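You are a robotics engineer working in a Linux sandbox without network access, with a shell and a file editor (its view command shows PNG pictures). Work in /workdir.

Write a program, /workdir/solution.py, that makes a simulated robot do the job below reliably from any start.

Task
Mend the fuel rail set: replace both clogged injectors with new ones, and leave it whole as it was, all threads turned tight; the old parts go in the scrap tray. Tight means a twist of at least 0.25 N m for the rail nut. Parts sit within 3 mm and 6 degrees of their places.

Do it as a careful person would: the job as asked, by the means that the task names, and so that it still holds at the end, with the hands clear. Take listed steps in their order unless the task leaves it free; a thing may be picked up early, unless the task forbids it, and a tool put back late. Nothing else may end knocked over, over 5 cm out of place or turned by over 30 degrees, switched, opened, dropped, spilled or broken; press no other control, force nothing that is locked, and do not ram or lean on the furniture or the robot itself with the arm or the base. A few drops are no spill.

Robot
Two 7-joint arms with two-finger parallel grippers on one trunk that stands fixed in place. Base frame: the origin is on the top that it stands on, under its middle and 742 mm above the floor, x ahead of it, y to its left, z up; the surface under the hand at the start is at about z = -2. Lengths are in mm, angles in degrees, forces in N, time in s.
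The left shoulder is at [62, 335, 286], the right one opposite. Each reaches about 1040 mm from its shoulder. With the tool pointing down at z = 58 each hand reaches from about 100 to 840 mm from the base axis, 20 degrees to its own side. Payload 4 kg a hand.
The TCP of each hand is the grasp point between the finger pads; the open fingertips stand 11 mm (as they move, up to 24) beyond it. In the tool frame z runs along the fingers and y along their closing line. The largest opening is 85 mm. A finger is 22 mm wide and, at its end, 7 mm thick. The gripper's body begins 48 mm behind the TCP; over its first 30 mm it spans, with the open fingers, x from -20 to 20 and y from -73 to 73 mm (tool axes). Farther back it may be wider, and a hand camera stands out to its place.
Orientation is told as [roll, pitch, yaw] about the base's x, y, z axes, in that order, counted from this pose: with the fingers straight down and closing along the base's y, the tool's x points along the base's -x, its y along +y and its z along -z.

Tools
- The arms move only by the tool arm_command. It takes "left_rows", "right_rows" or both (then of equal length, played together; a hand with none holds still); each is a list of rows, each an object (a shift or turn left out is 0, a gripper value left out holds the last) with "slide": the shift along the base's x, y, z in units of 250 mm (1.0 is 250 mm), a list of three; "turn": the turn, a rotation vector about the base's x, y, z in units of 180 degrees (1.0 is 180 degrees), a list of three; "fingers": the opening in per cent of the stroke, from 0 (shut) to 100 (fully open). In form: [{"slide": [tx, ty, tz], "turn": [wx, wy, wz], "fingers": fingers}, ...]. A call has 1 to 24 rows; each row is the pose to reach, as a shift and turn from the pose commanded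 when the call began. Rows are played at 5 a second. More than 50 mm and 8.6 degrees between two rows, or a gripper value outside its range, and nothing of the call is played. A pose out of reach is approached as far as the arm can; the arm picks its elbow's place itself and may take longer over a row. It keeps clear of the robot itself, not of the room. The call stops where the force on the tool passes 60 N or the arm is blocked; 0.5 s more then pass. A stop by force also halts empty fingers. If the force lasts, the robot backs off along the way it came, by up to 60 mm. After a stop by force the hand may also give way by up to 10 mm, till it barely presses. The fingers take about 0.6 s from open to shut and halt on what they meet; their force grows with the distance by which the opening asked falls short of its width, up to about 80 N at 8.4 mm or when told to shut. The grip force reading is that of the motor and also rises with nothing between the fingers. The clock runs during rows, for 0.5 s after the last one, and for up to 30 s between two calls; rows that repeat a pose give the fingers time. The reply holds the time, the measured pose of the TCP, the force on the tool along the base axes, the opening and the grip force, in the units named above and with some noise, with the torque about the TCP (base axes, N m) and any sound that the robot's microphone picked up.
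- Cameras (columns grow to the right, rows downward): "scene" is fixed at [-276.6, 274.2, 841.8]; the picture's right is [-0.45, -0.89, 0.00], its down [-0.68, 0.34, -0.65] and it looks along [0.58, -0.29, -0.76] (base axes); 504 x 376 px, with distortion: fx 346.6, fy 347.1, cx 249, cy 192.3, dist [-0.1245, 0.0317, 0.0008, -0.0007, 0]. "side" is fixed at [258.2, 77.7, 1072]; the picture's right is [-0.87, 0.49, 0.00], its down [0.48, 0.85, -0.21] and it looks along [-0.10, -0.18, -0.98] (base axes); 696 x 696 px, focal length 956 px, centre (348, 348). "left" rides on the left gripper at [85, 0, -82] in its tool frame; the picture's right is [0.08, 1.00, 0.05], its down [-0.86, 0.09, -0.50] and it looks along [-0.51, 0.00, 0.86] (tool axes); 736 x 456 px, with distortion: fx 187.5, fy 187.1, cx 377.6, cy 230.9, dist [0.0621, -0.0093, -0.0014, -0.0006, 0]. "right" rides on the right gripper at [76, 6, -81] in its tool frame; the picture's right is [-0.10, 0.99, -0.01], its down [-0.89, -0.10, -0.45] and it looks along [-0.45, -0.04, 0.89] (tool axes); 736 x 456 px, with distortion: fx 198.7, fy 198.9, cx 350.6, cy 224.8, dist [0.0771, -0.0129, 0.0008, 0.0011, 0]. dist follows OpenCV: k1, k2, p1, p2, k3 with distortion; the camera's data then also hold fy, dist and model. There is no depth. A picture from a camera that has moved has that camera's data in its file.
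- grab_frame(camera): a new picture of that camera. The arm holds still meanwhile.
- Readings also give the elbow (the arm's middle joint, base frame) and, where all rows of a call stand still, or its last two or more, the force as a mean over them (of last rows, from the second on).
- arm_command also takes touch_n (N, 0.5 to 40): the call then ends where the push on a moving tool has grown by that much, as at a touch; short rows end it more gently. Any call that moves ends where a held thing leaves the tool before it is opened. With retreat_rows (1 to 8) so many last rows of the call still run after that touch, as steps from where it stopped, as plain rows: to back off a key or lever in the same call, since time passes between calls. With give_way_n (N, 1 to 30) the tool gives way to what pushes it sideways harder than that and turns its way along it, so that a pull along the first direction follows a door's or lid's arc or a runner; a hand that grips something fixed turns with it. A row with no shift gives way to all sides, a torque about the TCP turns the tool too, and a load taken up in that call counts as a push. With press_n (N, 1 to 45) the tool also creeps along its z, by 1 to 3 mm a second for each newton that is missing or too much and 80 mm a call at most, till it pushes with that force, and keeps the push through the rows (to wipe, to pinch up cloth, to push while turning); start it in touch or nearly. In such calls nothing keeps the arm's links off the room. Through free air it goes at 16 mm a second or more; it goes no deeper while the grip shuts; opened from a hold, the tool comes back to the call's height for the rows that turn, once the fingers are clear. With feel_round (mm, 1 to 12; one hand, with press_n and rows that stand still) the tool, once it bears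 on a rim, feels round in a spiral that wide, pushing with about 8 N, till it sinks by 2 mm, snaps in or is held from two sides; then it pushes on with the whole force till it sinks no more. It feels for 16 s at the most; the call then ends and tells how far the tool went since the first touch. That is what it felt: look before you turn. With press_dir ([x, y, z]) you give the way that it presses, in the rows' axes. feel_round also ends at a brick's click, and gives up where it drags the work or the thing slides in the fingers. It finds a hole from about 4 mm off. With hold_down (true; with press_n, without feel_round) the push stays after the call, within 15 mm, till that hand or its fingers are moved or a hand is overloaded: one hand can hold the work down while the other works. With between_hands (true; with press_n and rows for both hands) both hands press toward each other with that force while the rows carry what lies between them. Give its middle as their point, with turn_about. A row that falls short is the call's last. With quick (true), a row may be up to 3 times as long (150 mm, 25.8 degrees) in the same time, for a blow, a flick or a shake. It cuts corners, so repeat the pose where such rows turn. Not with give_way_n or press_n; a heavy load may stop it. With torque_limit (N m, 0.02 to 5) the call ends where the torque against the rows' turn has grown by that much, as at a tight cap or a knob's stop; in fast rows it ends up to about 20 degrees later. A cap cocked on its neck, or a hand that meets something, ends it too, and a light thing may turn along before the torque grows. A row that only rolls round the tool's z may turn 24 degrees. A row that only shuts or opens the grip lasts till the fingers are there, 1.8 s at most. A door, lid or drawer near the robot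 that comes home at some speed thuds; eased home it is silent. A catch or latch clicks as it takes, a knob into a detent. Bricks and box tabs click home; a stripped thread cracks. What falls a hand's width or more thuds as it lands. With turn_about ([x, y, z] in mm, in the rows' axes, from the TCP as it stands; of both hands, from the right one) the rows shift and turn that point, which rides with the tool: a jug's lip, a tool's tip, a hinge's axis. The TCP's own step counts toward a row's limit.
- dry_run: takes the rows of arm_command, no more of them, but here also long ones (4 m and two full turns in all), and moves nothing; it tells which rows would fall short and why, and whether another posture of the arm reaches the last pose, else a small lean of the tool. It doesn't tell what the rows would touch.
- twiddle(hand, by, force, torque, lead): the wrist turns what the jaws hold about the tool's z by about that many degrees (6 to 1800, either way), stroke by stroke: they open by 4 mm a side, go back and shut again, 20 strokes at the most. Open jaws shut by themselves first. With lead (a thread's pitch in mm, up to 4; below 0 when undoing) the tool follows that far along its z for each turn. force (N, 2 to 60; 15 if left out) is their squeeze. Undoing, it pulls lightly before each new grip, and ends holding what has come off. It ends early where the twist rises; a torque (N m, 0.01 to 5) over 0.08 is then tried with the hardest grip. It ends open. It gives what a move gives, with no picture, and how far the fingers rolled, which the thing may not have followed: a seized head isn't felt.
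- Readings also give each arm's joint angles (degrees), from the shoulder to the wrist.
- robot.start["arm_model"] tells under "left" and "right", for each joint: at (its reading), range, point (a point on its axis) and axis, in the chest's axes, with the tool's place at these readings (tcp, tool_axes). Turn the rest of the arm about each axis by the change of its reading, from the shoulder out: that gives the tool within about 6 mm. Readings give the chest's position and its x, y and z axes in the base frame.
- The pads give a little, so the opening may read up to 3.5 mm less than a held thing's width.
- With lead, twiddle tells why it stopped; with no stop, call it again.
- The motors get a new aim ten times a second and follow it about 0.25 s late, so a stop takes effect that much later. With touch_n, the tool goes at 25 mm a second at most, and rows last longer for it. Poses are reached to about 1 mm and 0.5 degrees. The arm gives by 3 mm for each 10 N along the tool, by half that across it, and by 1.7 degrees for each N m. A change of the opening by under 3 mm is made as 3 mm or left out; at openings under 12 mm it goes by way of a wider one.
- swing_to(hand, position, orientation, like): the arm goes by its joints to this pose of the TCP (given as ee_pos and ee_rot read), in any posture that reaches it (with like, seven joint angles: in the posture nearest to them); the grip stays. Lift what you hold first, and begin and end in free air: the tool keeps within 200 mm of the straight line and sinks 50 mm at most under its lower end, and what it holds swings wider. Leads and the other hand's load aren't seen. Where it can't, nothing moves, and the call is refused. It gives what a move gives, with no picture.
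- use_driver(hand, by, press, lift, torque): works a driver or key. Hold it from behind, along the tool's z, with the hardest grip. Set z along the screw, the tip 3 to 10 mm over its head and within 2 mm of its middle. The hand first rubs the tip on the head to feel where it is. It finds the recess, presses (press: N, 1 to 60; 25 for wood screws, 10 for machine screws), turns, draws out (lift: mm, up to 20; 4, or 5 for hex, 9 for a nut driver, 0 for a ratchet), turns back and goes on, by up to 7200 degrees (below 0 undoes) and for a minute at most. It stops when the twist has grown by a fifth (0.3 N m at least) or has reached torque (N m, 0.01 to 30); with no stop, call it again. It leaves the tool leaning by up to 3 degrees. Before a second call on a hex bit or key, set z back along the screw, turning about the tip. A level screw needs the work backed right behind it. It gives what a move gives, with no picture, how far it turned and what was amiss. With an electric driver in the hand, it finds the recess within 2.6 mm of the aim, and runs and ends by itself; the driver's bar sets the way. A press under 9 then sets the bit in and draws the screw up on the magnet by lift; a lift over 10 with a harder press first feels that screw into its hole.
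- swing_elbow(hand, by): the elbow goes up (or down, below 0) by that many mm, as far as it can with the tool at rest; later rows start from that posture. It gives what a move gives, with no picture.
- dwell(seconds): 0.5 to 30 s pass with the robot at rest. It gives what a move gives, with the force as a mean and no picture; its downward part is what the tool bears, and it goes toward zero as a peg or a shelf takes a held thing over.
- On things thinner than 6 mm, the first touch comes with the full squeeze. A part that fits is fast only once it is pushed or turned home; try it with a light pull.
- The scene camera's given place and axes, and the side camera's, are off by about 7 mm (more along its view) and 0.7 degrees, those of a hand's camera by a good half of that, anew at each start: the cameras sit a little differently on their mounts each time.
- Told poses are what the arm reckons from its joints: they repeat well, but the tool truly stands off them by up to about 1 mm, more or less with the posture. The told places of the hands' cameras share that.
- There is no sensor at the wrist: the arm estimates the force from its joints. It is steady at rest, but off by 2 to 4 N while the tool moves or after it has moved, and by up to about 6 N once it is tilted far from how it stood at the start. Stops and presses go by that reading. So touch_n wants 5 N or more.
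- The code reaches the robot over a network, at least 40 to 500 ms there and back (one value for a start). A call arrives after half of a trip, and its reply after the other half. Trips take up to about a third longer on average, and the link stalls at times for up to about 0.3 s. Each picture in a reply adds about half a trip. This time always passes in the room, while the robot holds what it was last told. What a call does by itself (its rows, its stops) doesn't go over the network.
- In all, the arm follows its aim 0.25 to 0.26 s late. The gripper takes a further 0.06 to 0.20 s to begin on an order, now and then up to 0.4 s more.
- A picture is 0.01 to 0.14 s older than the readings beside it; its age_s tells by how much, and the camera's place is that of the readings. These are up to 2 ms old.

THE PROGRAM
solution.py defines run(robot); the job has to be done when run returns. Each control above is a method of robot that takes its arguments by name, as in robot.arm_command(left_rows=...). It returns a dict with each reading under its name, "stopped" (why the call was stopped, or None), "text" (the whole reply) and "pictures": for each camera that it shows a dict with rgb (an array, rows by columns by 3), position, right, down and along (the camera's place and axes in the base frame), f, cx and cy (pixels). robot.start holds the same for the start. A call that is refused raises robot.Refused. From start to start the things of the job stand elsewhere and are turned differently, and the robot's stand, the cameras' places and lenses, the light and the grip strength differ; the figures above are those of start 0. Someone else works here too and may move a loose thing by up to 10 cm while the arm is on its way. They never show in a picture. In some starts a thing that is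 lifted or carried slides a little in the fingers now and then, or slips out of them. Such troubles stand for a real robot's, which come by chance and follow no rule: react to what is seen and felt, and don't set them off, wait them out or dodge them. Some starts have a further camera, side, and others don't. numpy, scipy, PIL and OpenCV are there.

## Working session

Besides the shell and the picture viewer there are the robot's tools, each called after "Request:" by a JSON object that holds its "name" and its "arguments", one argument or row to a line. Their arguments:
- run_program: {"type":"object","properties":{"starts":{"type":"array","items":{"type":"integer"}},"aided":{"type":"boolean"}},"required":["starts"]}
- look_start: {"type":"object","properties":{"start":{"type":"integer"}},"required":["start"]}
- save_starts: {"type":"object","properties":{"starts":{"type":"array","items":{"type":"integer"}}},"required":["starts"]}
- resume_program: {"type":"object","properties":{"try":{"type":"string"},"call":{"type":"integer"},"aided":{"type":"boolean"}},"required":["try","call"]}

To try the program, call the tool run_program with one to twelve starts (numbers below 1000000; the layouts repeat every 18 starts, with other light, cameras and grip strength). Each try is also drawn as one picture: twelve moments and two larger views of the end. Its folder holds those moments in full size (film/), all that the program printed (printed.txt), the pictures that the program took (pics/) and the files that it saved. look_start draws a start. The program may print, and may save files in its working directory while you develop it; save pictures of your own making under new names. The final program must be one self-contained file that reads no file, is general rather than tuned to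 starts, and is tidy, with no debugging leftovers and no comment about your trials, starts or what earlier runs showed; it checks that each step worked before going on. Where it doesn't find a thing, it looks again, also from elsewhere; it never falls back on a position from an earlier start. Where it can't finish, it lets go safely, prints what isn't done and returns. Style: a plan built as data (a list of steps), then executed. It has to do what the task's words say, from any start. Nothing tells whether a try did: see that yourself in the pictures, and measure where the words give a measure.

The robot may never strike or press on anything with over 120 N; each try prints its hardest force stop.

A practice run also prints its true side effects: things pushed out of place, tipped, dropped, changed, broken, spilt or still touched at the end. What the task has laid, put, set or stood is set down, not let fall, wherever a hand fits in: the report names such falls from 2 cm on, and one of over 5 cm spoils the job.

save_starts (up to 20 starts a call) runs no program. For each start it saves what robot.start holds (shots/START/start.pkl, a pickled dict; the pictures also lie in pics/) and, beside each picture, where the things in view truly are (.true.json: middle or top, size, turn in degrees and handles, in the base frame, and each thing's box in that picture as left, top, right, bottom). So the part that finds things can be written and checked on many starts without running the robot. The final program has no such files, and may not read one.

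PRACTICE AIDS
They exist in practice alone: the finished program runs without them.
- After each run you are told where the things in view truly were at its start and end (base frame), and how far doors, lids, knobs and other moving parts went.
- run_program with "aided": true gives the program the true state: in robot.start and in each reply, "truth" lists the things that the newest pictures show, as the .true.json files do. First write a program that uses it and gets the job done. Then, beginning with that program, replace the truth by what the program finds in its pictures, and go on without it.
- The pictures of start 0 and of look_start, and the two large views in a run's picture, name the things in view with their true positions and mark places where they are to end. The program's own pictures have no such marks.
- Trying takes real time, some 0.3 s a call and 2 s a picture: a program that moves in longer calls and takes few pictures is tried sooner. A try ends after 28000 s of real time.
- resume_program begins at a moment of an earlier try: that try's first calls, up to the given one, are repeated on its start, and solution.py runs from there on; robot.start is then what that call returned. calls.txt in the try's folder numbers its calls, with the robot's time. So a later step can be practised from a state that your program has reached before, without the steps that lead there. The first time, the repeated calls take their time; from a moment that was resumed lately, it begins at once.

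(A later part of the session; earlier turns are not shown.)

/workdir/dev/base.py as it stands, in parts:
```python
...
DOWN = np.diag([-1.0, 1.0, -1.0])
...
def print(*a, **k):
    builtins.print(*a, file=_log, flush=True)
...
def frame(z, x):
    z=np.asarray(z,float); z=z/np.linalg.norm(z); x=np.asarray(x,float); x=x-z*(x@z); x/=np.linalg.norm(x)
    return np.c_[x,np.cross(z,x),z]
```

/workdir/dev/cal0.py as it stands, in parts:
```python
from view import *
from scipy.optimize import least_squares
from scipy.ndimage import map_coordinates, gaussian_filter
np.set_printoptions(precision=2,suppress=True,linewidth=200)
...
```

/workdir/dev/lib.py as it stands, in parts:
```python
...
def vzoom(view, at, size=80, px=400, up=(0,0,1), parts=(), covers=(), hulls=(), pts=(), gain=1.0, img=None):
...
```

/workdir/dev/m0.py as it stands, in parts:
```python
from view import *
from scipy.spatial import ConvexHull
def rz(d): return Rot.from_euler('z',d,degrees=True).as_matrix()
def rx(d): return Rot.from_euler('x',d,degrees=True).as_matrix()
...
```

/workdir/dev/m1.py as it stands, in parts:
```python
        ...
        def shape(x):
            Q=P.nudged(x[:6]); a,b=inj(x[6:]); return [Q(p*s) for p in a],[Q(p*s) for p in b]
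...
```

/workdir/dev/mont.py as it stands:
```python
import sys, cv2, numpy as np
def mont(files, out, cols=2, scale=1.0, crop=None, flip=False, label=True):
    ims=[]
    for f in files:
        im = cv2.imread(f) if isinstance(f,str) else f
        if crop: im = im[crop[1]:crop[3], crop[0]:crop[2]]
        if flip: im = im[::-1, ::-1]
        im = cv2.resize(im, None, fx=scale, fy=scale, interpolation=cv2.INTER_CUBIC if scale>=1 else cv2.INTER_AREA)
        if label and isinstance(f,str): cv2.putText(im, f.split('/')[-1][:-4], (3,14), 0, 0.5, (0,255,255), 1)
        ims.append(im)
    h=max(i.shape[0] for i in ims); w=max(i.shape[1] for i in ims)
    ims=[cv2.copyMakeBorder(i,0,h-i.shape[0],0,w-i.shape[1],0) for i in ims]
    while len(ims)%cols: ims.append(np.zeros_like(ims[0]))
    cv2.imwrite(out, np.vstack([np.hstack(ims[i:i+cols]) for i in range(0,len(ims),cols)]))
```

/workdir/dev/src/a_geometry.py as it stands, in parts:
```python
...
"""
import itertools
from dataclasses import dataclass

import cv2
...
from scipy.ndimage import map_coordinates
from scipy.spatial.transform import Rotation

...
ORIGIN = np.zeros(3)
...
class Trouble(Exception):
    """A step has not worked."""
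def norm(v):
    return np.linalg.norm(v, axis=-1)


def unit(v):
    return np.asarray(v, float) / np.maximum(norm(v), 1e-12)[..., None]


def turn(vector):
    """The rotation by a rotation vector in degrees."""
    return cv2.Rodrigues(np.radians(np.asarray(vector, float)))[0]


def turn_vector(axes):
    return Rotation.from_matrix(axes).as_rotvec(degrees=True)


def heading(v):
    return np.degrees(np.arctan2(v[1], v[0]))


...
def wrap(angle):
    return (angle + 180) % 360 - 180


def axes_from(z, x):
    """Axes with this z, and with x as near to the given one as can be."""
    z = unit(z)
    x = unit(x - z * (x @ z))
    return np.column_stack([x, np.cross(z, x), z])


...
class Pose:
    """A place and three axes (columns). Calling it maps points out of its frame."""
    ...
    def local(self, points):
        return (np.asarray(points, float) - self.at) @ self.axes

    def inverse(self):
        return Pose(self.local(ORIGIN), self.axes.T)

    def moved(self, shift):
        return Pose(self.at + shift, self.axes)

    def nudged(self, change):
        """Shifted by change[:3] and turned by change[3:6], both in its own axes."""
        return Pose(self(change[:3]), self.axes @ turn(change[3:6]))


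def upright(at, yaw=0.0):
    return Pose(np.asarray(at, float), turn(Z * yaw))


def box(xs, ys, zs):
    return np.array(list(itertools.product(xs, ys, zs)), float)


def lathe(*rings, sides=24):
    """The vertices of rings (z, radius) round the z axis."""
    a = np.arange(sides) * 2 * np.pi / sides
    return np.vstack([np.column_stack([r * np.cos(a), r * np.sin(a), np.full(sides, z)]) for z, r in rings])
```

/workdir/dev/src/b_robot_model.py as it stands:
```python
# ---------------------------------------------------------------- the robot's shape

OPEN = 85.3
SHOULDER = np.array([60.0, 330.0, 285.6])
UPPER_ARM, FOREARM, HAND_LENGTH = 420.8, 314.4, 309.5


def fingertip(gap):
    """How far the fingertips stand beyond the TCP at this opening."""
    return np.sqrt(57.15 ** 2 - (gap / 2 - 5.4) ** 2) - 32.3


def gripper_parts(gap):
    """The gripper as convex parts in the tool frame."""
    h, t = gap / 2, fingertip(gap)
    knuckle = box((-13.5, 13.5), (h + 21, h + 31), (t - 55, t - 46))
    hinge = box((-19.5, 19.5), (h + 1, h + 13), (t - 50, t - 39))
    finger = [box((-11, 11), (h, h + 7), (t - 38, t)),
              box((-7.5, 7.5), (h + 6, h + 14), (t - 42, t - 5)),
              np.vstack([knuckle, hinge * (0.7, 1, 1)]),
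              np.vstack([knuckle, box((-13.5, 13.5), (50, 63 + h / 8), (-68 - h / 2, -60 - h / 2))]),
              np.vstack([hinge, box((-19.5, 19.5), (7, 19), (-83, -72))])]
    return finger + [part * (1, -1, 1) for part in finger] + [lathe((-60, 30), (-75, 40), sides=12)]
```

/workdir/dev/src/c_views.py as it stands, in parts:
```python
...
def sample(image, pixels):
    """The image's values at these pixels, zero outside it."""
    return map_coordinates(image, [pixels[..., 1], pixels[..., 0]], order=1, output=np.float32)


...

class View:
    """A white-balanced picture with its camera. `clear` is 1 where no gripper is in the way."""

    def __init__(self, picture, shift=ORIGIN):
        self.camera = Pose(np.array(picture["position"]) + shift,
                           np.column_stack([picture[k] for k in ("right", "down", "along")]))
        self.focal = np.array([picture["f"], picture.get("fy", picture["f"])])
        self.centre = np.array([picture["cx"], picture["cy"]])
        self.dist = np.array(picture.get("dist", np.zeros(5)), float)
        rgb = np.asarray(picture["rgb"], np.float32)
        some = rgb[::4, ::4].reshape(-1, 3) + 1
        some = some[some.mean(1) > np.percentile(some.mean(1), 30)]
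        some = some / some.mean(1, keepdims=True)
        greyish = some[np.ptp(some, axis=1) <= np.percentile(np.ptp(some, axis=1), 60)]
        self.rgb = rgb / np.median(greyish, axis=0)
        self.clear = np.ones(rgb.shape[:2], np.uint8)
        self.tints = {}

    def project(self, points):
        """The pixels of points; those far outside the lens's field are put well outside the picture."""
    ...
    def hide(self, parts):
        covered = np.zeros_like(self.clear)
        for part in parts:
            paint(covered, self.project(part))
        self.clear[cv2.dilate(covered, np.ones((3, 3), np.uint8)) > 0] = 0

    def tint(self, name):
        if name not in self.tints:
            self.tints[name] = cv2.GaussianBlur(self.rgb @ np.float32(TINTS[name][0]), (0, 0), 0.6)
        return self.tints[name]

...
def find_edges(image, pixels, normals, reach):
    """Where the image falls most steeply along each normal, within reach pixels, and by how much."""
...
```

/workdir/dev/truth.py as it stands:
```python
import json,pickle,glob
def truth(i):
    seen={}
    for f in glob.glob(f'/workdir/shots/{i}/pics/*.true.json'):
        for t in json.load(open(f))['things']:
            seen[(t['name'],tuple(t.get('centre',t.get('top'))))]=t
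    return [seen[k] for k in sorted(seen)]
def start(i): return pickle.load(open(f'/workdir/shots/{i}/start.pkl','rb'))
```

```bash
cd /workdir
cd dev; cat > st.py <<'E'
from lib import *
from truth import *
for i in range(18):
    T=truth(i); s=start(i)
    nuts=sorted([np.array(t['centre']) for t in T if t['name']=='rail nut'],key=lambda p:-p[1])
    rail=[t for t in T if t['name']=='fuel rail'][0]
    F=upright(np.array(rail['centre'])*[1,1,0],rail['yaw'])
    def L(t): return np.round(F.local(t['centre'])).astype(int).tolist()
    inj=[t for t in T if t['name']=='port injector' and t['centre'][2]<55]
    lf=[t for t in T if t['name']=='leaflet']
    tr=[t for t in T if t['name']=='scrap tray' and 'centre' in t]
    print(i,np.round(rail['centre'][:2]).astype(int).tolist(),int(rail['yaw']),'inj',[(L(t),t['tilt']) for t in inj],'leaf',[(L(t)[:2],int(t['yaw']-rail['yaw']),np.round(t['size']).astype(int).tolist()) for t in lf],'tray',[L(t)[:2] for t in tr],[(k[0],p['rgb'].shape[1::-1],int(p['f'])) for k,p in s['pictures'].items() if k in('left','right')],'side' in s['pictures'])
E
python3 st.py
```

```text
0 [235, -24] -80 inj [([-257, -160, 8], 90), ([-162, 73, 8], 94)] leaf [([-95, 270], -4, [412, 189, 260])] tray [[296, 6]] [('r', (736, 456), 198), ('l', (736, 456), 187)] True
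1 [214, 83] -84 inj [([-87, -56, -1], 90), ([-167, 98, -1], 90)] leaf [([-22, 291], 10, [413, 189, 261])] tray [[286, 11]] [('r', (736, 456), 200), ('l', (736, 456), 203)] True
2 [277, 90] -103 inj [([-308, -4, 6], 82), ([-354, 70, 5], 90)] leaf [([-94, 247], 5, [447, 205, 282])] tray [[294, 8]] [('r', (736, 456), 215), ('l', (736, 456), 314)] True
3 [279, 81] -81 inj [([10, -98, 6], 90), ([-354, -26, 4], 90)] leaf [([-105, 256], -1, [424, 195, 268])] tray [[274, 4]] [('r', (736, 456), 211), ('l', (736, 456), 201)] True
4 [218, 64] -80 inj [([-103, -118, 7], 90), ([-177, -79, 7], 90)] leaf [([69, 267], 6, [401, 184, 254])] tray [[268, 8]] [('r', (736, 456), 235), ('l', (736, 456), 208)] True
5 [284, 93] -90 inj [([-306, -86, 5], 90), ([86, -85, 5], 90)] leaf [([-31, 284], -10, [405, 186, 256])] tray [[270, 8]] [('r', (736, 456), 250), ('l', (736, 456), 187)] True
6 [274, 70] -83 inj [([-129, -176, 2], 90), ([9, -108, 2], 90)] leaf [([-76, 282], 0, [432, 198, 273])] tray [[287, 10]] [('r', (736, 456), 271), ('l', (736, 456), 253)] True
7 [266, 42] -78 inj [([-145, -52, 7], 90), ([-277, 150, 6], 90)] leaf [([28, 231], 5, [398, 182, 251])] tray [[309, -20]] [('r', (736, 456), 203), ('l', (736, 456), 308)] True
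8 [306, -95] -90 inj [([-201, -21, 3], 90), ([-373, 3, 4], 90)] leaf [([57, 271], 2, [453, 208, 286])] tray [[276, -12]] [('r', (736, 456), 221), ('l', (736, 456), 251)] True
9 [235, 112] -95 inj [([-197, -99, 1], 90), ([-198, 164, 1], 90)] leaf [([85, 269], -11, [433, 199, 274])] tray [[295, -17]] [('r', (736, 456), 236), ('l', (736, 456), 200)] True
10 [273, -94] -101 inj [([-60, -145, 8], 90), ([-250, 99, 8], 90)] leaf [([-81, 294], 1, [450, 206, 284])] tray [[298, -23]] [('r', (736, 456), 216), ('l', (736, 456), 190)] True
11 [282, -42] -89 inj [([-259, -154, 3], 90), ([-160, 135, 3], 90)] leaf [([11, 291], 2, [390, 179, 246])] tray [[32, -129]] [('r', (736, 456), 177), ('l', (736, 456), 205)] True
12 [284, 51] -97 inj [([-26, -135, 4], 90), ([-322, -98, 4], 90)] leaf [([-119, 284], 6, [436, 200, 275])] tray [[301, -9]] [('r', (736, 456), 195), ('l', (736, 456), 251)] True
13 [272, 64] -93 inj [([-71, 47, 28], 0), ([-177, 88, 7], 90)] leaf [([-5, 268], -9, [412, 189, 260])] tray [[299, -20]] [('r', (736, 456), 290), ('l', (736, 456), 260)] True
14 [252, -80] -55 inj [([-325, -18, 4], 90), ([-354, 52, 6], 90)] leaf [([-112, 260], 0, [419, 192, 265]), ([-17, 593], 174, [419, 192, 265])] tray [[275, -46]] [('r', (736, 456), 193), ('l', (736, 456), 299)] True
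15 [297, -50] -81 inj [([-161, -149, 8], 90), ([-375, 5, 8], 90)] leaf [([39, 286], -9, [450, 206, 284])] tray [[305, -5]] [('r', (736, 456), 301), ('l', (736, 456), 283)] True
16 [267, 88] -99 inj [([-7, -130, 6], 90), ([-248, -64, 9], 90)] leaf [([48, 301], 4, [420, 193, 266])] tray [[307, -5]] [('r', (736, 456), 253), ('l', (736, 456), 196)] True
17 [206, -71] -84 inj [([-55, -92, 4], 90), ([-204, 103, 4], 90)] leaf [([-123, 314], 0, [427, 196, 270])] tray [[286, 8]] [('r', (736, 456), 276), ('l', (736, 456), 279)] True
```

```bash
cd /workdir/dev; grep -h -i -o "row.\{0,200\}" ../runs/00[2348]*/log.txt ../runs/00[2348]*/printed.txt 2>/dev/null | grep -v "force on the tool" | sort | uniq | head -12 | cut -c1-260; ls ../runs/008_start0/ ../runs/008_start0/film | head -40; python3 - <<'E'
from lib import *
from truth import *
ims=[]
for i in (0,2,5,8):
    s=start(i); v=View(s['pictures']['scene'])
    for n in ('left',):
        T=Pose(np.array(s[n+'_ee_pos']),Rotation.from_euler('xyz',s[n+'_ee_rot'],degrees=True).as_matrix()@DOWN)
        c=View(s['pictures'][n]).camera
        ims.append(vzoom(v,T((0,0,-120)),360,420,pts=[c.at,T.at,T((0,0,-142)),T((0,0,-309))],gain=1.6))
mont(ims,'../v/a.jpg',4)
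E
```

```text
row 1 (row 1: joint 4 at its end (1 is at the shoulder); short by 41.0 mm and 0.0 degrees)', "left joints allow a turn about the tool's z of: [20.0, -360.0]"]
row 1 (row 1: joint 6, 7 at its end (1 is at the shoulder); short by 34.0 mm and 0.0 degrees)', "right joints allow a turn about the tool's z of: [360.0, 0.0]"]
row 1']
row 2 (row 2: joint 4 at its end (1 is at the shoulder); short by 28.0 mm and 0.0 degrees)', "left joints allow a turn about the tool's z of: [20.0, -360.0]"]
row 2 (row 2: joint 6, 7 at its end (1 is at the shoulder); short by 4.0 mm and 1.0 degrees)', "right joints allow a turn about the tool's z of: [360.0, 0.0]"]
row 6 (row 6: joint 6, 7 at its end (1 is at the shoulder); short by 39.0 mm and 0.0 degrees)', "right joints allow a turn about the tool's z of: [360.0, 0.0]"]
row 9 (row 9: joint 6, 7 at its end (1 is at the shoulder); short by 1.0 mm and 19.0 degrees)', "right joints allow a turn about the tool's z of: [360.0, 0.0]"]
row is in reach', 'every row is in reach': '', 'truth': [{'name': 'fuel rail', 'centre': [331.0, -459.0, 20.0], 'size': [323.0, 21.0, 44.0], 'yaw': -170.0, 'tilt': 0, 'foot_top_z': [-2.0, 42.0]}, {'name'
../runs/008_start0/:
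a.pkl
b.pkl
c.pkl
calls.txt
d.pkl
e.pkl
f.pkl
film
film.png
g.pkl
h.pkl
i.pkl
j.pkl
k.pkl
l.pkl
log.txt
m.pkl
n.pkl
o.pkl
p.pkl
pics
printed.txt
q.pkl
solution.py

../runs/008_start0/film:
00_131s.png
01_138s.png
02_145s.png
03_145s.png
04_156s.png
05_164s.png
06_174s.png
07_185s.png
08_196s.png
09_196s.png
10_207s.png
11_212s.png
```

View /workdir/v/a.jpg

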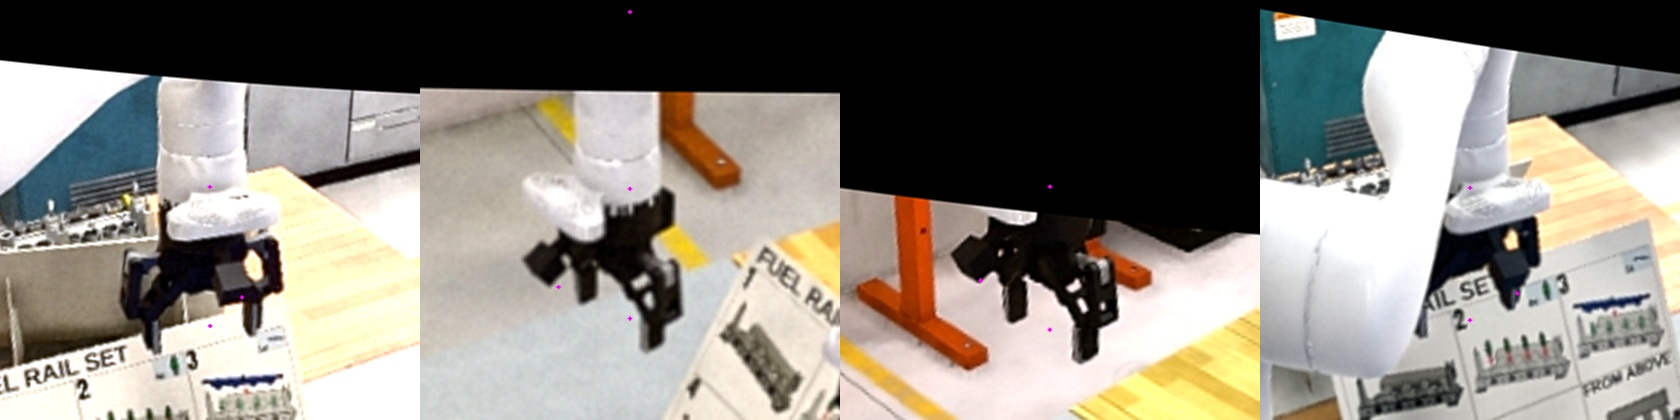

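```bash
cd /workdir/dev; python3 - <<'E'
import re
p='src/a_geometry.py'; s=open(p).read()
s=s.replace("import itertools\nfrom dataclasses import dataclass\n","import functools\nimport itertools\nfrom dataclasses import dataclass\n").replace("from scipy.spatial.transform","from scipy.spatial import ConvexHull\nfrom scipy.spatial.transform")
s=s.replace('''    def nudged(self, change):''','''    def turned(self, vector):
        return Pose(self.at, turn(vector) @ self.axes)

    def backed(self, distance):
        """Drawn back along its own z."""
        return self.moved(-distance * self.axes[:, 2])

    def way_to(self, other):
        """The shift and the rotation vector that lead to another pose."""
        return other.at - self.at, turn_vector(other.axes @ self.axes.T)

    def nudged(self, change):''')
s+='''

def rod(start, end, radius):
    along = np.subtract(end, start, dtype=float)
    pose = Pose(np.asarray(start, float), axes_from(along, np.eye(3)[abs(along).argmin()]))
    return pose(lathe((0, radius), (norm(along), radius), sides=12))


def wireframe(parts, spacing):
    """Points along the edges and face diagonals of convex parts."""
    points = []
    for part in parts:
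        edges = {edge for face in ConvexHull(part).simplices for edge in itertools.combinations(sorted(face), 2)}
        points += [part] + [np.linspace(part[a], part[b], int(norm(part[a] - part[b]) / spacing) + 2)[1:-1]
                            for a, b in edges]
    return np.vstack(points)


class Solid:
    """Convex parts, given by their vertices, to which distances can be measured."""

    def __init__(self, parts):
        self.parts = list(parts)
        faces = [np.unique(ConvexHull(part).equations.round(5), axis=0) for part in self.parts]
        self.firsts = np.cumsum([0] + [len(f) for f in faces[:-1]])
        self.faces = np.vstack(faces).astype(np.float32)

    def distances(self, points):
        """The distance of each point, negative inside; off edges and corners it errs on the short side."""
        beyond = self.faces[:, :3] @ np.float32(points).T + self.faces[:, 3:]
        return np.min([faces.max(0) for faces in np.split(beyond, self.firsts[1:])], axis=0)

    def clearance(self, points):
        return float(self.distances(points).min())
'''
open(p,'w').write(s)
p='src/b_robot_model.py'; s=open(p).read()
s=s.replace('''309.5
''','''309.5
JOINTS_EASY = np.array([(-120, 120), (-60, 90), (-1, 1), (25, 134), (-100, 100), (28, 100), (-110, 110)])
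JOINTS_POSSIBLE = np.array([(-165, 165), (-110, 120), (-2, 2), (10, 142), (-150, 150), (12, 113), (-150, 150)])
WRIST_PARTS = [lathe((-75, 40), (-170, 40), (-350, 50), sides=12), box((30, 74), (-47, 47), (-170, -133)),
               box((30, 115), (-24, 24), (-128, -68))]
MAST_PARTS = [lathe((-15, 64), (135, 64), sides=12), rod((0, 0, 100), (-280, 275, 860), 45)]
''',1)
s+='''

@functools.lru_cache(maxsize=None)
def hand_points(gap):
    """Points all over the gripper, its camera and the wrist, in the tool frame."""
    return np.vstack([wireframe(gripper_parts(gap), 12), wireframe(WRIST_PARTS, 30)])


def joints_for(side, tool):
    """The joint angles that give a tool pose with the elbow up (side: 1 left, -1 right)."""
    wrist = tool.backed(HAND_LENGTH).at - SHOULDER * (1, side, 1)
    bend = np.arccos(np.clip((wrist @ wrist - UPPER_ARM ** 2 - FOREARM ** 2) / (2 * UPPER_ARM * FOREARM), -1, 1))
    lean = np.arctan2(norm(wrist[:2]), wrist[2]) - np.arctan2(FOREARM * np.sin(bend), UPPER_ARM + FOREARM * np.cos(bend))
    m = (turn(Z * heading(wrist)) @ turn(Y * np.degrees(lean + bend))).T @ tool.axes * (-1, -1, 1)
    rest = [lean, 0, bend, side * np.arctan2(m[1, 2], m[0, 2]), np.arccos(np.clip(m[2, 2], -1, 1)),
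            side * np.arctan2(m[2, 1], -m[2, 0])]
    return np.array([-side * heading(wrist), *np.degrees(rest)])


def tool_for(side, joints):
    """The inverse of joints_for."""
    upper = turn(Z * -side * joints[0]) @ turn(Y * joints[1])
    fore = upper @ turn(Y * joints[3])
    axes = fore @ turn(Z * side * joints[4]) @ turn(Y * joints[5]) @ turn(Z * (side * joints[6] + 180))
    wrist = SHOULDER * (1, side, 1) + UPPER_ARM * upper[:, 2] + FOREARM * fore[:, 2]
    return Pose(wrist + HAND_LENGTH * axes[:, 2], axes)


def strain(side, tool):
    """0 for an easy posture, 1 more for each joint that is close to its end, infinite out of reach."""
    shares = ((joints_for(side, tool)[:, None] - JOINTS_EASY) / (JOINTS_POSSIBLE - JOINTS_EASY)).max(1).clip(0)
    return np.inf if shares.max() > 1 else float(shares @ shares)
'''
open(p,'w').write(s)
E
cat > src/d_parts.py <<'E'
# ---------------------------------------------------------------- the parts' shapes

# The manifold's frame: on the table between the studs, x along the row, y toward the plenum.
SEATS, STUDS = (-108, -36, 36, 108), (-158, 158)
SEAT_HEIGHT, RAIL_HEIGHT, NUT_HEIGHT, STUD_TOP = 45.4, 100.0, 131.0, 143.0
MANIFOLD = ([box((-172, 172), (-28, 28), (0, 43)), rod((-130, 103, 38), (125, 103, 38), 27),
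             box((124, 130), (75, 131), (0, 68))]
            + [rod((x, 0, 43), (x, 0, 58), 14) for x in SEATS]
            + [rod((x, 26, 24), (x, 84, 40), 15) for x in SEATS]
            + [part + (x, 0, 0) for x in STUDS for part in (
                box((-22, 22), (-50, 50), (0, 4)), box((-6, 6), (-45, 45), (4, 8)),
                rod((0, 0, 43), (0, 0, 126), 10), rod((0, 0, 126), (0, 0, STUD_TOP), 3))])

# The rail, from the middle of its cups' rims.
RAIL_TUBE = box((-130, 130), (-11, 11), (13, 31))
RAIL_EARS = [part for x in STUDS for part in (box((0.82 * x, x), (-8, 8), (26, 31)),
                                              lathe((26, 11), (31, 11)) + (x, 0, 0))]
RAIL_CUPS = [lathe((0, 10), (13, 10)) + (x, 0, 0) for x in SEATS]
RAIL_VALVE = lathe((31, 6), (46, 6))
RAIL = [RAIL_TUBE, *RAIL_EARS, *RAIL_CUPS, RAIL_VALVE]

# A nut, from its underside.
NUT = lathe((0, 12.5), (15, 12.5))

# An injector, from the tip of its nozzle, with the connector toward -y.
INJECTOR_BODY = [lathe((24, 9.6), (50, 9.9), (54, 8.3)),
                 Pose(47.0 * Z, turn(X * 26))(box((-6, 6), (-20, -6), (-4.5, 4.5)))]
INJECTOR_ENDS = [lathe((0, 5), (2, 6.5), (14, 6.5)), lathe((14, 8.5), (24, 8.5)), lathe((54, 6.5), (61, 6.5), (64, 4))]
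INJECTOR = INJECTOR_BODY + INJECTOR_ENDS
E
cat > src/e_hands.py <<'E'
# ---------------------------------------------------------------- the hands

def true_camera_shift(view):
    """How far a hand camera truly is off its told place, found from where it sees the open fingers.

    The view is given in the tool frame, and so is the shift.
    """
    h, t = OPEN / 2, fingertip(OPEN)
    edges = [(np.multiply(a, (1, side, 1)), np.multiply(b, (1, side, 1)), side) for side in (-1, 1)
             for a, b in (((-11, h, t - 30), (-11, h, t - 4)), ((-6.5, h, t), (7.5, h, t)))]
    points = np.vstack([np.linspace(a, b, 10) for a, b, _ in edges])
    along = np.repeat([unit(b - a) * side for a, b, side in edges], 10, axis=0)
    normals = unit(view.project(points + along) - view.project(points))[:, ::-1] * (1, -1)
    across = np.arange(-14, 14.1, 0.7)
    shifts = box(across, across, np.arange(-14, 14.1, 2)) @ axes_from(view.camera.at, Y).T
    pixels, light = view.project(points - shifts[:, None]), np.log(view.tint("light") + 20)
    contrast = np.clip(sample(light, pixels + normals) - sample(light, pixels - normals), -0.6, 0.6).mean(1)
    shift = shifts[contrast.argmax()]
    for _ in range(3):
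        seen = find_edges(view.tint("dark"), view.project(points - shift), normals, 2)[0]
        shift = least_squares(lambda d: ((view.project(points - d) - seen) * normals).sum(1), shift,
                              loss="soft_l1", f_scale=0.3).x
    return shift


class Hand:
    """One arm with its gripper and camera. `readings` is shared by both hands."""

    def __init__(self, robot, name, readings):
        self.robot, self.name, self.readings = robot, name, readings
        self.side = 1 if name == "left" else -1
        self.aim = self.pose
        self.mount = self.pose.inverse() @ camera_of(robot.start["pictures"][name])
        self.correction = Pose(ORIGIN, np.eye(3))
        self.load = []

    def read(self, what):
        return np.array(self.readings[f"{self.name}_{what}"], float)

    @property
    def pose(self):
        return Pose(self.read("ee_pos"), Rotation.from_euler("xyz", self.read("ee_rot"), degrees=True).as_matrix() @ DOWN)

    @property
    def gap(self):
        return float(self.read("finger_gap"))

    @property
    def push(self):
        """The force with which the tool pushes down; below 0 it pulls."""
        return self.read("contact_force")[2]

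    def heard(self, sound):
        return any(line.startswith("heard") and sound in line for line in self.readings["text"].splitlines())

    def arm_parts(self):
        shoulder, elbow = SHOULDER * (1, self.side, 1), self.read("elbow")
        return [rod(shoulder * (1, 1, -0.05), shoulder + 50 * Z, 58), rod(shoulder, elbow, 65),
                rod(elbow, self.pose.backed(HAND_LENGTH).at, 55)]

    def hand_parts(self):
        return [self.pose(part) for part in gripper_parts(self.gap) + WRIST_PARTS + self.load]

    def points(self, gap=None):
        """Points over the hand and its load, in the tool frame."""
        bare = hand_points(round(self.gap if gap is None else gap))
        return np.vstack([bare, wireframe(self.load, 15)]) if self.load else bare

    def calibrate(self, picture):
        shift = true_camera_shift(View(picture, self.mount))
        self.correction = Pose(shift @ self.mount.axes, np.eye(3))

    def view(self, picture):
        view = View(picture, camera_of(picture) @ self.correction)
        view.tool = camera_of(picture) @ self.mount.inverse()
        view.hide([view.tool(part) for part in gripper_parts(self.gap)])
        return view

    def look(self):
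        return self.view(self.robot.grab_frame(camera=self.name)["pictures"][self.name])

    def rows(self, poses):
        ways = [self.aim.way_to(pose) for pose in poses]
        return [{"slide": (shift / 250).tolist(), "turn": (vector / 180).tolist()} for shift, vector in ways]

    def command(self, rows, **options):
        """Plays rows and tells whether they were stopped."""
        self.readings.update(self.robot.arm_command(**{f"{self.name}_rows": rows}, **options))
        self.aim = self.aim.moved(np.multiply(rows[-1].get("slide", ORIGIN), 250))
        self.aim = self.aim.turned(np.multiply(rows[-1].get("turn", ORIGIN), 180))
        stopped = bool(self.readings["stopped"])
        if stopped or "press_n" in options or "out of reach" in self.readings["text"]:
            self.aim = self.pose
        return stopped

    def set_gap(self, gap):
        self.command([{"fingers": float(np.clip(gap / 85 * 100, 0, 100))}])

    def is_at(self, pose, slack):
        shift, vector = self.pose.way_to(pose)
        return norm(shift) < slack and norm(vector) < slack * 0.6

    def follow(self, poses, gap=None):
        """Goes through poses in free air and comes to rest at the last."""
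        poses = [*poses, poses[-1]]
        for first in range(0, len(poses), 24):
            rows = self.rows(poses[first:first + 24])
            if gap is not None:
                rows[0]["fingers"] = float(np.clip(gap / 85 * 100, 0, 100))
            if self.command(rows):
                raise Trouble(f"the {self.name} arm was stopped on its way")
        if not self.is_at(poses[-1], 2.0):
            self.command([{}, {}])
        if not self.is_at(poses[-1], 6.0):
            raise Trouble(f"the {self.name} arm did not get to its place")

    def line(self, goal, step, start=None):
        start = start or self.aim
        shift, vector = start.way_to(goal)
        count = int(max(norm(shift) / step, norm(vector) / 8)) + 1
        return [start.moved(shift * k / count).turned(vector * k / count) for k in range(1, count + 1)]

    def move(self, goal, step=30, gap=None):
        self.follow(self.line(goal, step), gap)

    def settle(self, goal, slack=0.3):
        """Goes to a pose and corrects what the readings show to be left over."""
        self.move(goal)
        for _ in range(3):
            if self.is_at(goal, slack):
                break
            self.aim = self.pose
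            self.move(goal)

    def shift(self, vector, step=30, **options):
        """Shifts the aim, in touch with things or not, and tells whether that was stopped."""
        return self.command(self.rows(self.line(self.aim.moved(vector), step)), **options)

    def roll(self, angle, rise=0.0, **options):
        """Turns the upright tool about the vertical, and tells whether that was stopped."""
        count = int(abs(angle) / 23) + 1
        axis = -self.aim.axes[:, 2]
        return self.command([{"turn": (axis * angle * k / count / 180).tolist(), "slide": [0, 0, rise * k / count / 250]}
                             for k in range(1, count + 1)], **options)

    def route(self, goal, height):
        """Poses that rise to a height, cross by the joints' shortest way and sink to the goal; None out of reach."""
        ends = [pose.moved(Z * max(height - pose.at[2], 0)) for pose in (self.aim, goal)]
        first, last = (joints_for(self.side, end) for end in ends)
        if any(norm(tool_for(self.side, joints).at - end.at) > 1 for joints, end in zip((first, last), ends)):
            return None
        fine = [tool_for(self.side, joints) for joints in np.linspace(first, last, int(abs(last - first).max() / 1.5) + 2)]
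        steps = [max(norm(shift) / 40, norm(vector) / 7) for shift, vector in map(Pose.way_to, fine, fine[1:])]
        shares = np.interp(np.linspace(0, sum(steps), int(sum(steps)) + 2), np.cumsum([0] + steps), np.linspace(0, 1, len(fine)))
        crossing = [tool_for(self.side, first + (last - first) * share) for share in shares[1:]]
        return self.line(ends[0], 40) + crossing + self.line(goal, 30, ends[1])

    def can_follow(self, poses):
        some = poses[::-(len(poses) // 24 + 1)][::-1]
        try:
            return "every row is in reach" in self.robot.dry_run(**{f"{self.name}_rows": self.rows(some)})["text"]
        except self.robot.Refused:
            return False

    def swing(self, goal):
        angles = Rotation.from_matrix(goal.axes @ DOWN).as_euler("xyz", degrees=True)
        try:
            self.readings.update(self.robot.swing_to(hand=self.name, position=goal.at.tolist(), orientation=angles.tolist(),
                                                     like=joints_for(self.side, goal).tolist()))
        except self.robot.Refused as refusal:
            raise Trouble(f"the {self.name} arm finds no way ({refusal})") from None
        self.aim = self.pose

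    def travel(self, goal, obstacles, gap=None):
        """Goes to a pose by the lowest route that keeps clear of the obstacles."""
        points = self.points(max(self.gap, gap or 0))
        for height in (0, 200, 250, 300, 350, 400, 450):
            route = self.route(goal, height)
            if route is None:
                continue
            room = np.array([obstacles.clearance(pose(points)) for pose in [self.aim] + route])
            wanted = [min(25, room[0] - 2 + norm((pose.at - self.aim.at)[:2]) / 5, room[-1] - 2 + norm((pose.at - goal.at)[:2]) / 5)
                      for pose in route]
            if all(room[1:] >= wanted) and self.can_follow(route):
                return self.follow(route, gap)
        self.move(self.aim.moved(Z * max(450 - self.aim.at[2], 0)), gap=gap)
        self.swing(goal.moved(Z * max(450 - goal.at[2], 0)))
        self.move(goal)
E
python3 - <<'E'
p='src/c_views.py'; s=open(p).read()
s=s.replace('''class View:''','''def camera_of(picture):
    return Pose(np.array(picture["position"], float),
                Rotation.from_matrix(np.column_stack([picture[k] for k in ("right", "down", "along")])).as_matrix())


class View:''').replace('''    def __init__(self, picture, shift=ORIGIN):
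        self.camera = Pose(np.array(picture["position"]) + shift,
                           np.column_stack([picture[k] for k in ("right", "down", "along")]))
''','''    def __init__(self, picture, camera):
        self.camera, self.tool = camera, None
''')
open(p,'w').write(s)
p='src/a_geometry.py'; s=open(p).read()
s=s.replace("from scipy.spatial import Conv","from scipy.optimize import least_squares\nfrom scipy.spatial import Conv")
open(p,'w').write(s)
E
python3 - <<'E'
from lib import *
from truth import *
import time
s=start(0); print({k:v for k,v in s['pictures']['left'].items() if k!='rgb'})
class R: start=s
for n in ('left','right'):
    h=Hand(R,n,dict(s)); t=time.time(); h.calibrate(s['pictures'][n]); print(h.mount.axes@h.correction.at,time.time()-t)
    q=joints_for(h.side,h.pose); print(q, h.pose.way_to(tool_for(h.side,q)), strain(h.side,h.pose))
print(len(hand_points(40)))
S=Solid(MANIFOLD+MAST_PARTS+h.arm_parts()+h.hand_parts()+RAIL); t=time.time()
for i in range(100): S.clearance(hand_points(40))
print((time.time()-t)*10,'ms',len(S.faces))
for i in range(18): print(start(i)['pictures']['scene']['position'],end='')
E
```

```text
{'position': array([281.6,  79. , 457.3]), 'right': array([-0.08,  1.  , -0.05]), 'down': array([0.86, 0.09, 0.5 ]), 'along': array([ 0.5 , -0.  , -0.86]), 'f': 187.5, 'cx': 377.6, 'cy': 230.9, 'fy': 187.1, 'dist': array([ 0.06, -0.01, -0.  , -0.  ,  0.  ]), 'model': 'radial', 'age_s': 0.045}
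[-1.58  0.74  6.18] 0.25663161277770996
[ 39.13  11.34   0.    81.52  -0.06  87.22 140.97] (array([0., 0., 0.]), array([-0., -0., -0.])) 0.5994113858567988
[-1.97 -0.9   7.92] 0.14533734321594238
[  -9.65   13.62    0.     82.4     0.22   84.05 -170.37] (array([ 0.,  0., -0.]), array([-0., -0.,  0.])) inf
1156
0.8533477783203125 ms 608
[-276.6  274.2  841.8][ 248.3 -624.7  717.1][-280.1 -495.7 1172.6][721.5 335.8 909.1][-122.   398.1  867.1][-147.4 -206.2  901.8][ 983.1 -509.7 1012.6][-516.8  479.8 1046.9][-143.9  287.4  924.1][-180.3 -250.4  881.2][ 782.4 -425.9  762. ][821.  -76.6 791.1][-144.7 -322.3  933.6][165.1 518.6 833.8][-315.5  255.   796.7][-177.8  355.9  962.7][-114.1 -356.5  880.8][-199.   214.9  965.6]
```

```bash
cd /workdir/dev; cat >> lib.py <<'E'
def fixed(p): return View(p,camera_of(p))
E
python3 - <<'E'
from lib import *
from truth import *
ims=[]
pts=[(x,0,z) for x in (-200,-100,0,100) for z in range(0,701,100)]
for i in (1,13,6,7):
    v=fixed(start(i)['pictures']['scene'])
    ims.append(vzoom(v,(0,0,200),700,420,pts=pts,gain=1.6))
mont(ims,'../v/a.jpg',4)
E
```

```text
(no output)
```

View /workdir/v/a.jpg

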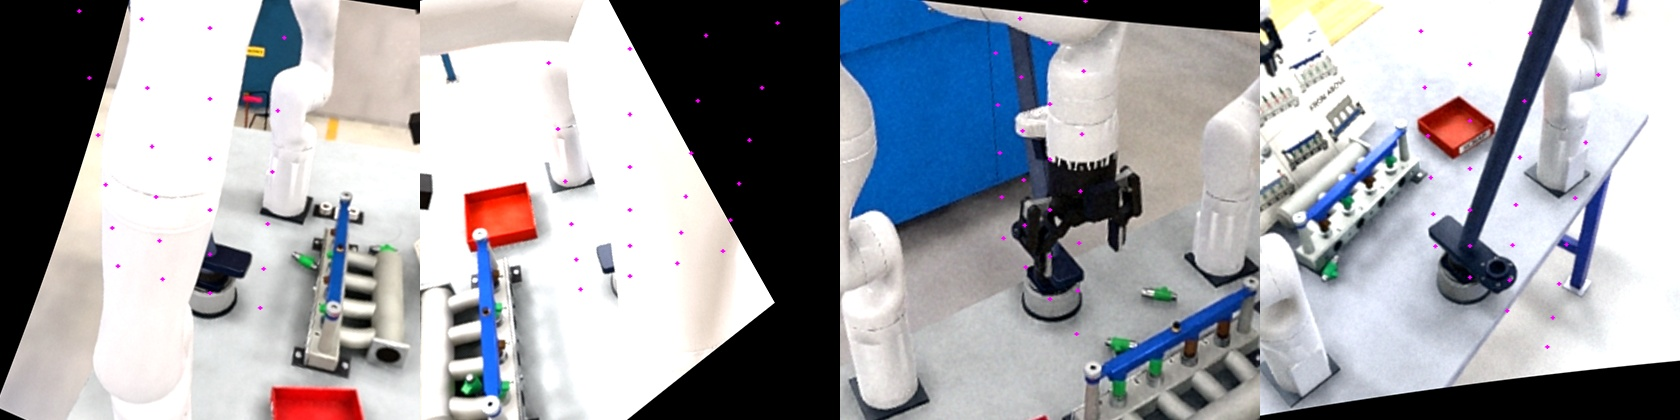

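```bash
cd /workdir/dev; df -h /workdir | tail -1; python3 - <<'E'
p='src/b_robot_model.py'; s=open(p).read()
s=s.replace("MAST_PARTS = [lathe((-15, 64), (135, 64), sides=12), rod((0, 0, 100), (-280, 275, 860), 45)]","MAST_PARTS = [lathe((-15, 60), (135, 60)), box((-115, 0), (-36, 36), (85, 135)), rod((-20, 0, 100), (-100, 0, 750), 32)]")
open(p,'w').write(s)
p='src/e_hands.py'; s=open(p).read()
s=s.replace("""        if any(norm(tool_for""","""        first[6] += 360 * round((self.read("joint angles")[6] - first[6]) / 360)
        if any(norm(tool_for""")
open(p,'w').write(s)
E
cat > dbg.py <<'E'

# ---- dev instrumentation
import builtins as _b, pickle as _p, time as _t, sys as _s
np.set_printoptions(precision=2, suppress=True, linewidth=220)
_log = open('log.txt', 'w'); _S = dict(t=0, n=0, calls=0, truth=None)
def log(*a): _b.print('%6.1f #%d' % (_S['t'], _S['calls']), *a, file=_log, flush=True)
def print(*a): log('PRINT', *a); _b.print(*a)
def _who(k=2):
    f = _s._getframe(k); names = []
    while f and len(names) < 3:
        if not f.f_code.co_name.startswith(('_', '<')) and f.f_code.co_name not in ('command',): names.append(f.f_code.co_name)
        f = f.f_back
    return '<'.join(names)
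class _Spy:
    def __init__(s, r): s.r = r; s.start = r.start; s.Refused = r.Refused; _S['truth'] = r.start.get('truth')
    def __getattr__(s, n):
        def _f(**k):
            r = getattr(s.r, n)(**k); _S['calls'] += 1; _S['t'] = r.get('t', _S['t'])
            if n == 'grab_frame': _S['truth'] = r.get('truth'); return r
            if n == 'dry_run':
                if 'every row' not in r['text']: log('   dry', _who(), r['text'][:200].replace('\n', ' | '))
                return r
            for h in ('left', 'right'):
                if h + '_rows' in k or k.get('hand') == h:
                    extra = [l[:110] for l in r['text'].split('\n') if not l.startswith(('left_', 'right_', 'chest', 't:', 'left joints', 'right joints'))]
                    log('  ', h[0].upper(), _who(), np.array(r[h + '_ee_pos']), np.array(r[h + '_ee_rot']), 'g', r[h + '_finger_gap'], 'F', np.round(r[h + '_contact_force']).astype(int), 'q', np.round(r[h + '_joint angles']).astype(int), *extra)
            return r
        return _f
_view = Hand.view
def _saving_view(self, picture):
    v = _view(self, picture); _S['n'] += 1
    d = dict(picture); d['rgb'] = cv2.imencode('.png', np.asarray(picture['rgb']))[1]
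    _p.dump(dict(pic=d, hand=self.name, gap=self.gap, mount=(self.mount.at, self.mount.axes), corr=(self.correction.at, self.correction.axes), who=_who(), tag=_S.get('tag'), truth=_S['truth'],
                 readings={k: x for k, x in self.readings.items() if k.startswith(('left_', 'right_'))}), open('v%03d.pkl' % _S['n'], 'wb'))
    log('   view', _S['n'], self.name, _who())
    return v
Hand.view = _saving_view
E
cat > e13.py <<'E'

def run(robot):
    robot=_Spy(robot); readings=dict(robot.start)
    H=[Hand(robot,n,readings) for n in ('left','right')]
    for h in H: h.calibrate(robot.start['pictures'][h.name]); _S['tag']='start'; h.view(robot.start['pictures'][h.name])
    T={}
    def see(h,tag):
        _S['tag']=tag; h.look()
        for t in _S['truth']:
            if 'centre' in t and not any(k[0]==t['name'] and norm(np.subtract(k[1],t['centre']))<15 for k in T): T[(t['name'],tuple(t['centre']))]=t
    world=[box((130,900),(-450,450),(-10,150)),box((380,900),(-450,450),(-10,300))]
    def obs(h): o=H[1-H.index(h)]; return Solid(world+MAST_PARTS+o.arm_parts()+o.hand_parts())
    def down(p,cam): return Pose(np.array(p,float),axes_from(-Z,turn(Z*cam)@X))
    def rest(h): h.travel(down((280,480*h.side,380),90*h.side),obs(h))
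    for h in H: rest(h); see(h,'rest')
    for h in H:
        h.travel(down((280,130*h.side,380),75*h.side),obs(h)); see(h,'inner')
        h.travel(down((260,130*h.side,380),-165*h.side),obs(h)); see(h,'front')
        rest(h)
    rail=[t for t in T.values() if t['name']=='fuel rail'][0]; s=rail['size'][0]/339
    F=upright([*rail['centre'][:2],rail['centre'][2]-123*s],rail['yaw'])
    world[:]=[F(p*s) for p in MANIFOLD]+[F(box((-171,171),(-20,13),(0,150))*s),box((-200,900),(-900,900),(-50,F.at[2]))]
    for t in T.values():
        if t['name']=='leaflet':
            w,d,z=t['size']; world.append(upright([*t['centre'][:2],0],t['yaw'])(np.vstack([box((-w/2,w/2),(-d/2,d/2),(-5,)),box((-w/2,w/2),(d/2-50,d/2),(z,))])))
    for t in sorted([t for t in T.values() if t['name']=='rail nut' or t['name']=='port injector' and t['centre'][2]<55],key=lambda t:-t['centre'][1]):
        c=np.array(t['centre']); nut=t['name']=='rail nut'; C=[]
        for h in H:
            O=Solid(world+MAST_PARTS+[x.arm_parts()[0] for x in H]); P=hand_points(85)
            for cam in range(0,360,30):
                for tilt in [ORIGIN]+[25*turn(Z*a)@X for a in range(0,360,90)]:
                    for d in ((45,) if nut else (70,120,170)):
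                        p=down(c,cam).turned(tilt).backed(d); k=strain(h.side,p)
                        if k<np.inf and O.clearance(p(P))>12 and (nut or O.clearance(np.linspace(c+12*Z,p(h.mount.at),30))>2): C.append((k+d/100+norm(tilt)/25+norm((c-SHOULDER*(1,h.side,1))[:2])/300,h,cam,p))
        C.sort(key=lambda x:x[0]); used=[]; h=C[0][1]
        o=H[1-H.index(h)]
        if abs(o.aim.at[1])<470: rest(o)
        for k,hh,cam,p in C:
            if hh is h and all(abs(wrap(cam-u[0]))>=90 for u in used) and len(used)<(3 if nut else 2): used.append((cam,p))
        for cam,p in sorted(used,key=lambda u:joints_for(h.side,u[1])[6]):
            try: h.travel(p,obs(h)); see(h,(t['name'],t['centre']))
            except Trouble as e: log('TROUBLE',e)
    _p.dump(list(T.values()),open('truth.pkl','wb'))
E
cat > mk.sh <<'E'
#!/bin/bash
# mk.sh [experiment.py] : builds solution.py with instrumentation
cd /workdir/dev; (for f in src/[a-z]*.py; do cat $f; echo; echo; done; cat dbg.py $@) > ../solution.py; python3 -c "compile(open('/workdir/solution.py').read(),'s','exec')"; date
E
chmod +x mk.sh; ./mk.sh e13.py
```

```text
/dev/vda        252G  1.7G   80G   3% /
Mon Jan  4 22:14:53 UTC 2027
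```

Request:
{"name": "run_program", "arguments": {
  "starts": [1,2],
  "aided": true
}}

```text
start 1: the program crashed; ended at 172 s after 99 calls; force stops 0; side effects: none; picture: runs/015_start1/film.png
truly, at the start (base frame, mm): fuel rail middle [214.0, 83.0, 107.0], turned -84.0 degrees; port injector middle [149.0, 164.0, -1.0], turned 66.0 degrees; port injector middle [206.0, 117.0, 63.0], turned -84.0 degrees; port injector middle [294.0, 259.0, -1.0], turned 98.0 degrees; port injector middle [221.0, -19.0, 63.0], turned -84.0 degrees; rail nut middle [197.0, 232.0, 125.0], turned -16.0 degrees; rail nut middle [231.0, -66.0, 123.0], turned 34.0 degrees; clogged injector middle [198.0, 185.0, 63.0], turned -84.0 degrees; clogged injector middle [213.0, 49.0, 63.0], turned -84.0 degrees; scrap tray inside top [255.0, -200.0, -6.0], turned 111.0 degrees; leaflet middle [501.0, 135.0, 121.0], turned -74.0 degrees; scrap tray middle [255.0, -200.0, 8.0], turned -69.0 degrees
truly, at the end (base frame, mm): fuel rail middle [214.0, 83.0, 107.0], turned -84.0 degrees; port injector middle [149.0, 164.0, -1.0], turned 66.0 degrees; port injector middle [206.0, 117.0, 63.0], turned -84.0 degrees; port injector middle [294.0, 259.0, -1.0], turned 98.0 degrees; port injector middle [221.0, -19.0, 63.0], turned -84.0 degrees; rail nut middle [197.0, 232.0, 125.0], turned -16.0 degrees; rail nut middle [231.0, -66.0, 123.0], turned 34.0 degrees; clogged injector middle [198.0, 185.0, 63.0], turned -84.0 degrees; clogged injector middle [213.0, 49.0, 63.0], turned -84.0 degrees; scrap tray inside top [255.0, -200.0, -6.0], turned 111.0 degrees
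Traceback (most recent call last):
  File "solution.py", line 683, in run
    if abs(o.aim.at[1])<470: rest(o)
                             ~~~~^^^
  File "solution.py", line 660, in rest
    def rest(h): h.travel(down((280,480*h.side,380),90*h.side),obs(h))
                 ~~~~~~~~^^^^^^^^^^^^^^^^^^^^^^^^^^^^^^^^^^^^^^^^^^^^^
  File "solution.py", line 605, in travel
    self.move(self.aim.moved(Z * max(450 - self.aim.at[2], 0)), gap=gap)
    ~~~~~~~~~^^^^^^^^^^^^^^^^^^^^^^^^^^^^^^^^^^^^^^^^^^^^^^^^^^^^^^^^^^^
  File "solution.py", line 542, in move
    self.follow(self.line(goal, step), gap)
    ~~~~~~~~~~~^^^^^^^^^^^^^^^^^^^^^^^^^^^^
  File "solution.py", line 533, in follow
    raise Trouble(f"the {self.name} arm did not get to its place")
<run_path>.Trouble: the left arm did not get to its place

start 2: the program ran to its end; ended at 149 s after 110 calls; force stops 0; side effects: none; picture: runs/015_start2/film.png
truly, at the start (base frame, mm): fuel rail middle [277.0, 90.0, 110.0], turned -103.0 degrees; port injector middle [295.0, 189.0, 68.0], turned -103.0 degrees; port injector middle [280.0, 124.0, 68.0], turned -103.0 degrees; port injector middle [425.0, 419.0, 5.0], turned 80.0 degrees; port injector middle [342.0, 391.0, 6.0], turned 39.0 degrees; rail nut middle [310.0, 233.0, 127.0], turned 19.0 degrees; rail nut middle [243.0, -54.0, 126.0], turned -103.0 degrees; clogged injector middle [265.0, 58.0, 68.0], turned -103.0 degrees; clogged injector middle [249.0, -7.0, 68.0], turned -103.0 degrees; scrap tray inside top [219.0, -198.0, 0.0], turned 94.0 degrees; leaflet middle [539.0, 126.0, 137.0], turned -98.0 degrees; scrap tray middle [219.0, -198.0, 13.0], turned -86.0 degrees
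truly, at the end (base frame, mm): fuel rail middle [277.0, 90.0, 110.0], turned -103.0 degrees; port injector middle [295.0, 189.0, 68.0], turned -103.0 degrees; port injector middle [280.0, 124.0, 68.0], turned -103.0 degrees; port injector middle [425.0, 419.0, 5.0], turned 80.0 degrees; port injector middle [342.0, 391.0, 6.0], turned 39.0 degrees; rail nut middle [310.0, 233.0, 127.0], turned 19.0 degrees; rail nut middle [243.0, -54.0, 126.0], turned -103.0 degrees; clogged injector middle [265.0, 58.0, 68.0], turned -103.0 degrees; clogged injector middle [249.0, -7.0, 68.0], turned -103.0 degrees; scrap tray inside top [219.0, -198.0, 0.0], turned 94.0 degrees; scrap tray middle [219.0, -198.0, 13.0], turned -86.0 degrees; leaflet middle [539.0, 126.0, 137.0], turned -98.0 degrees
```

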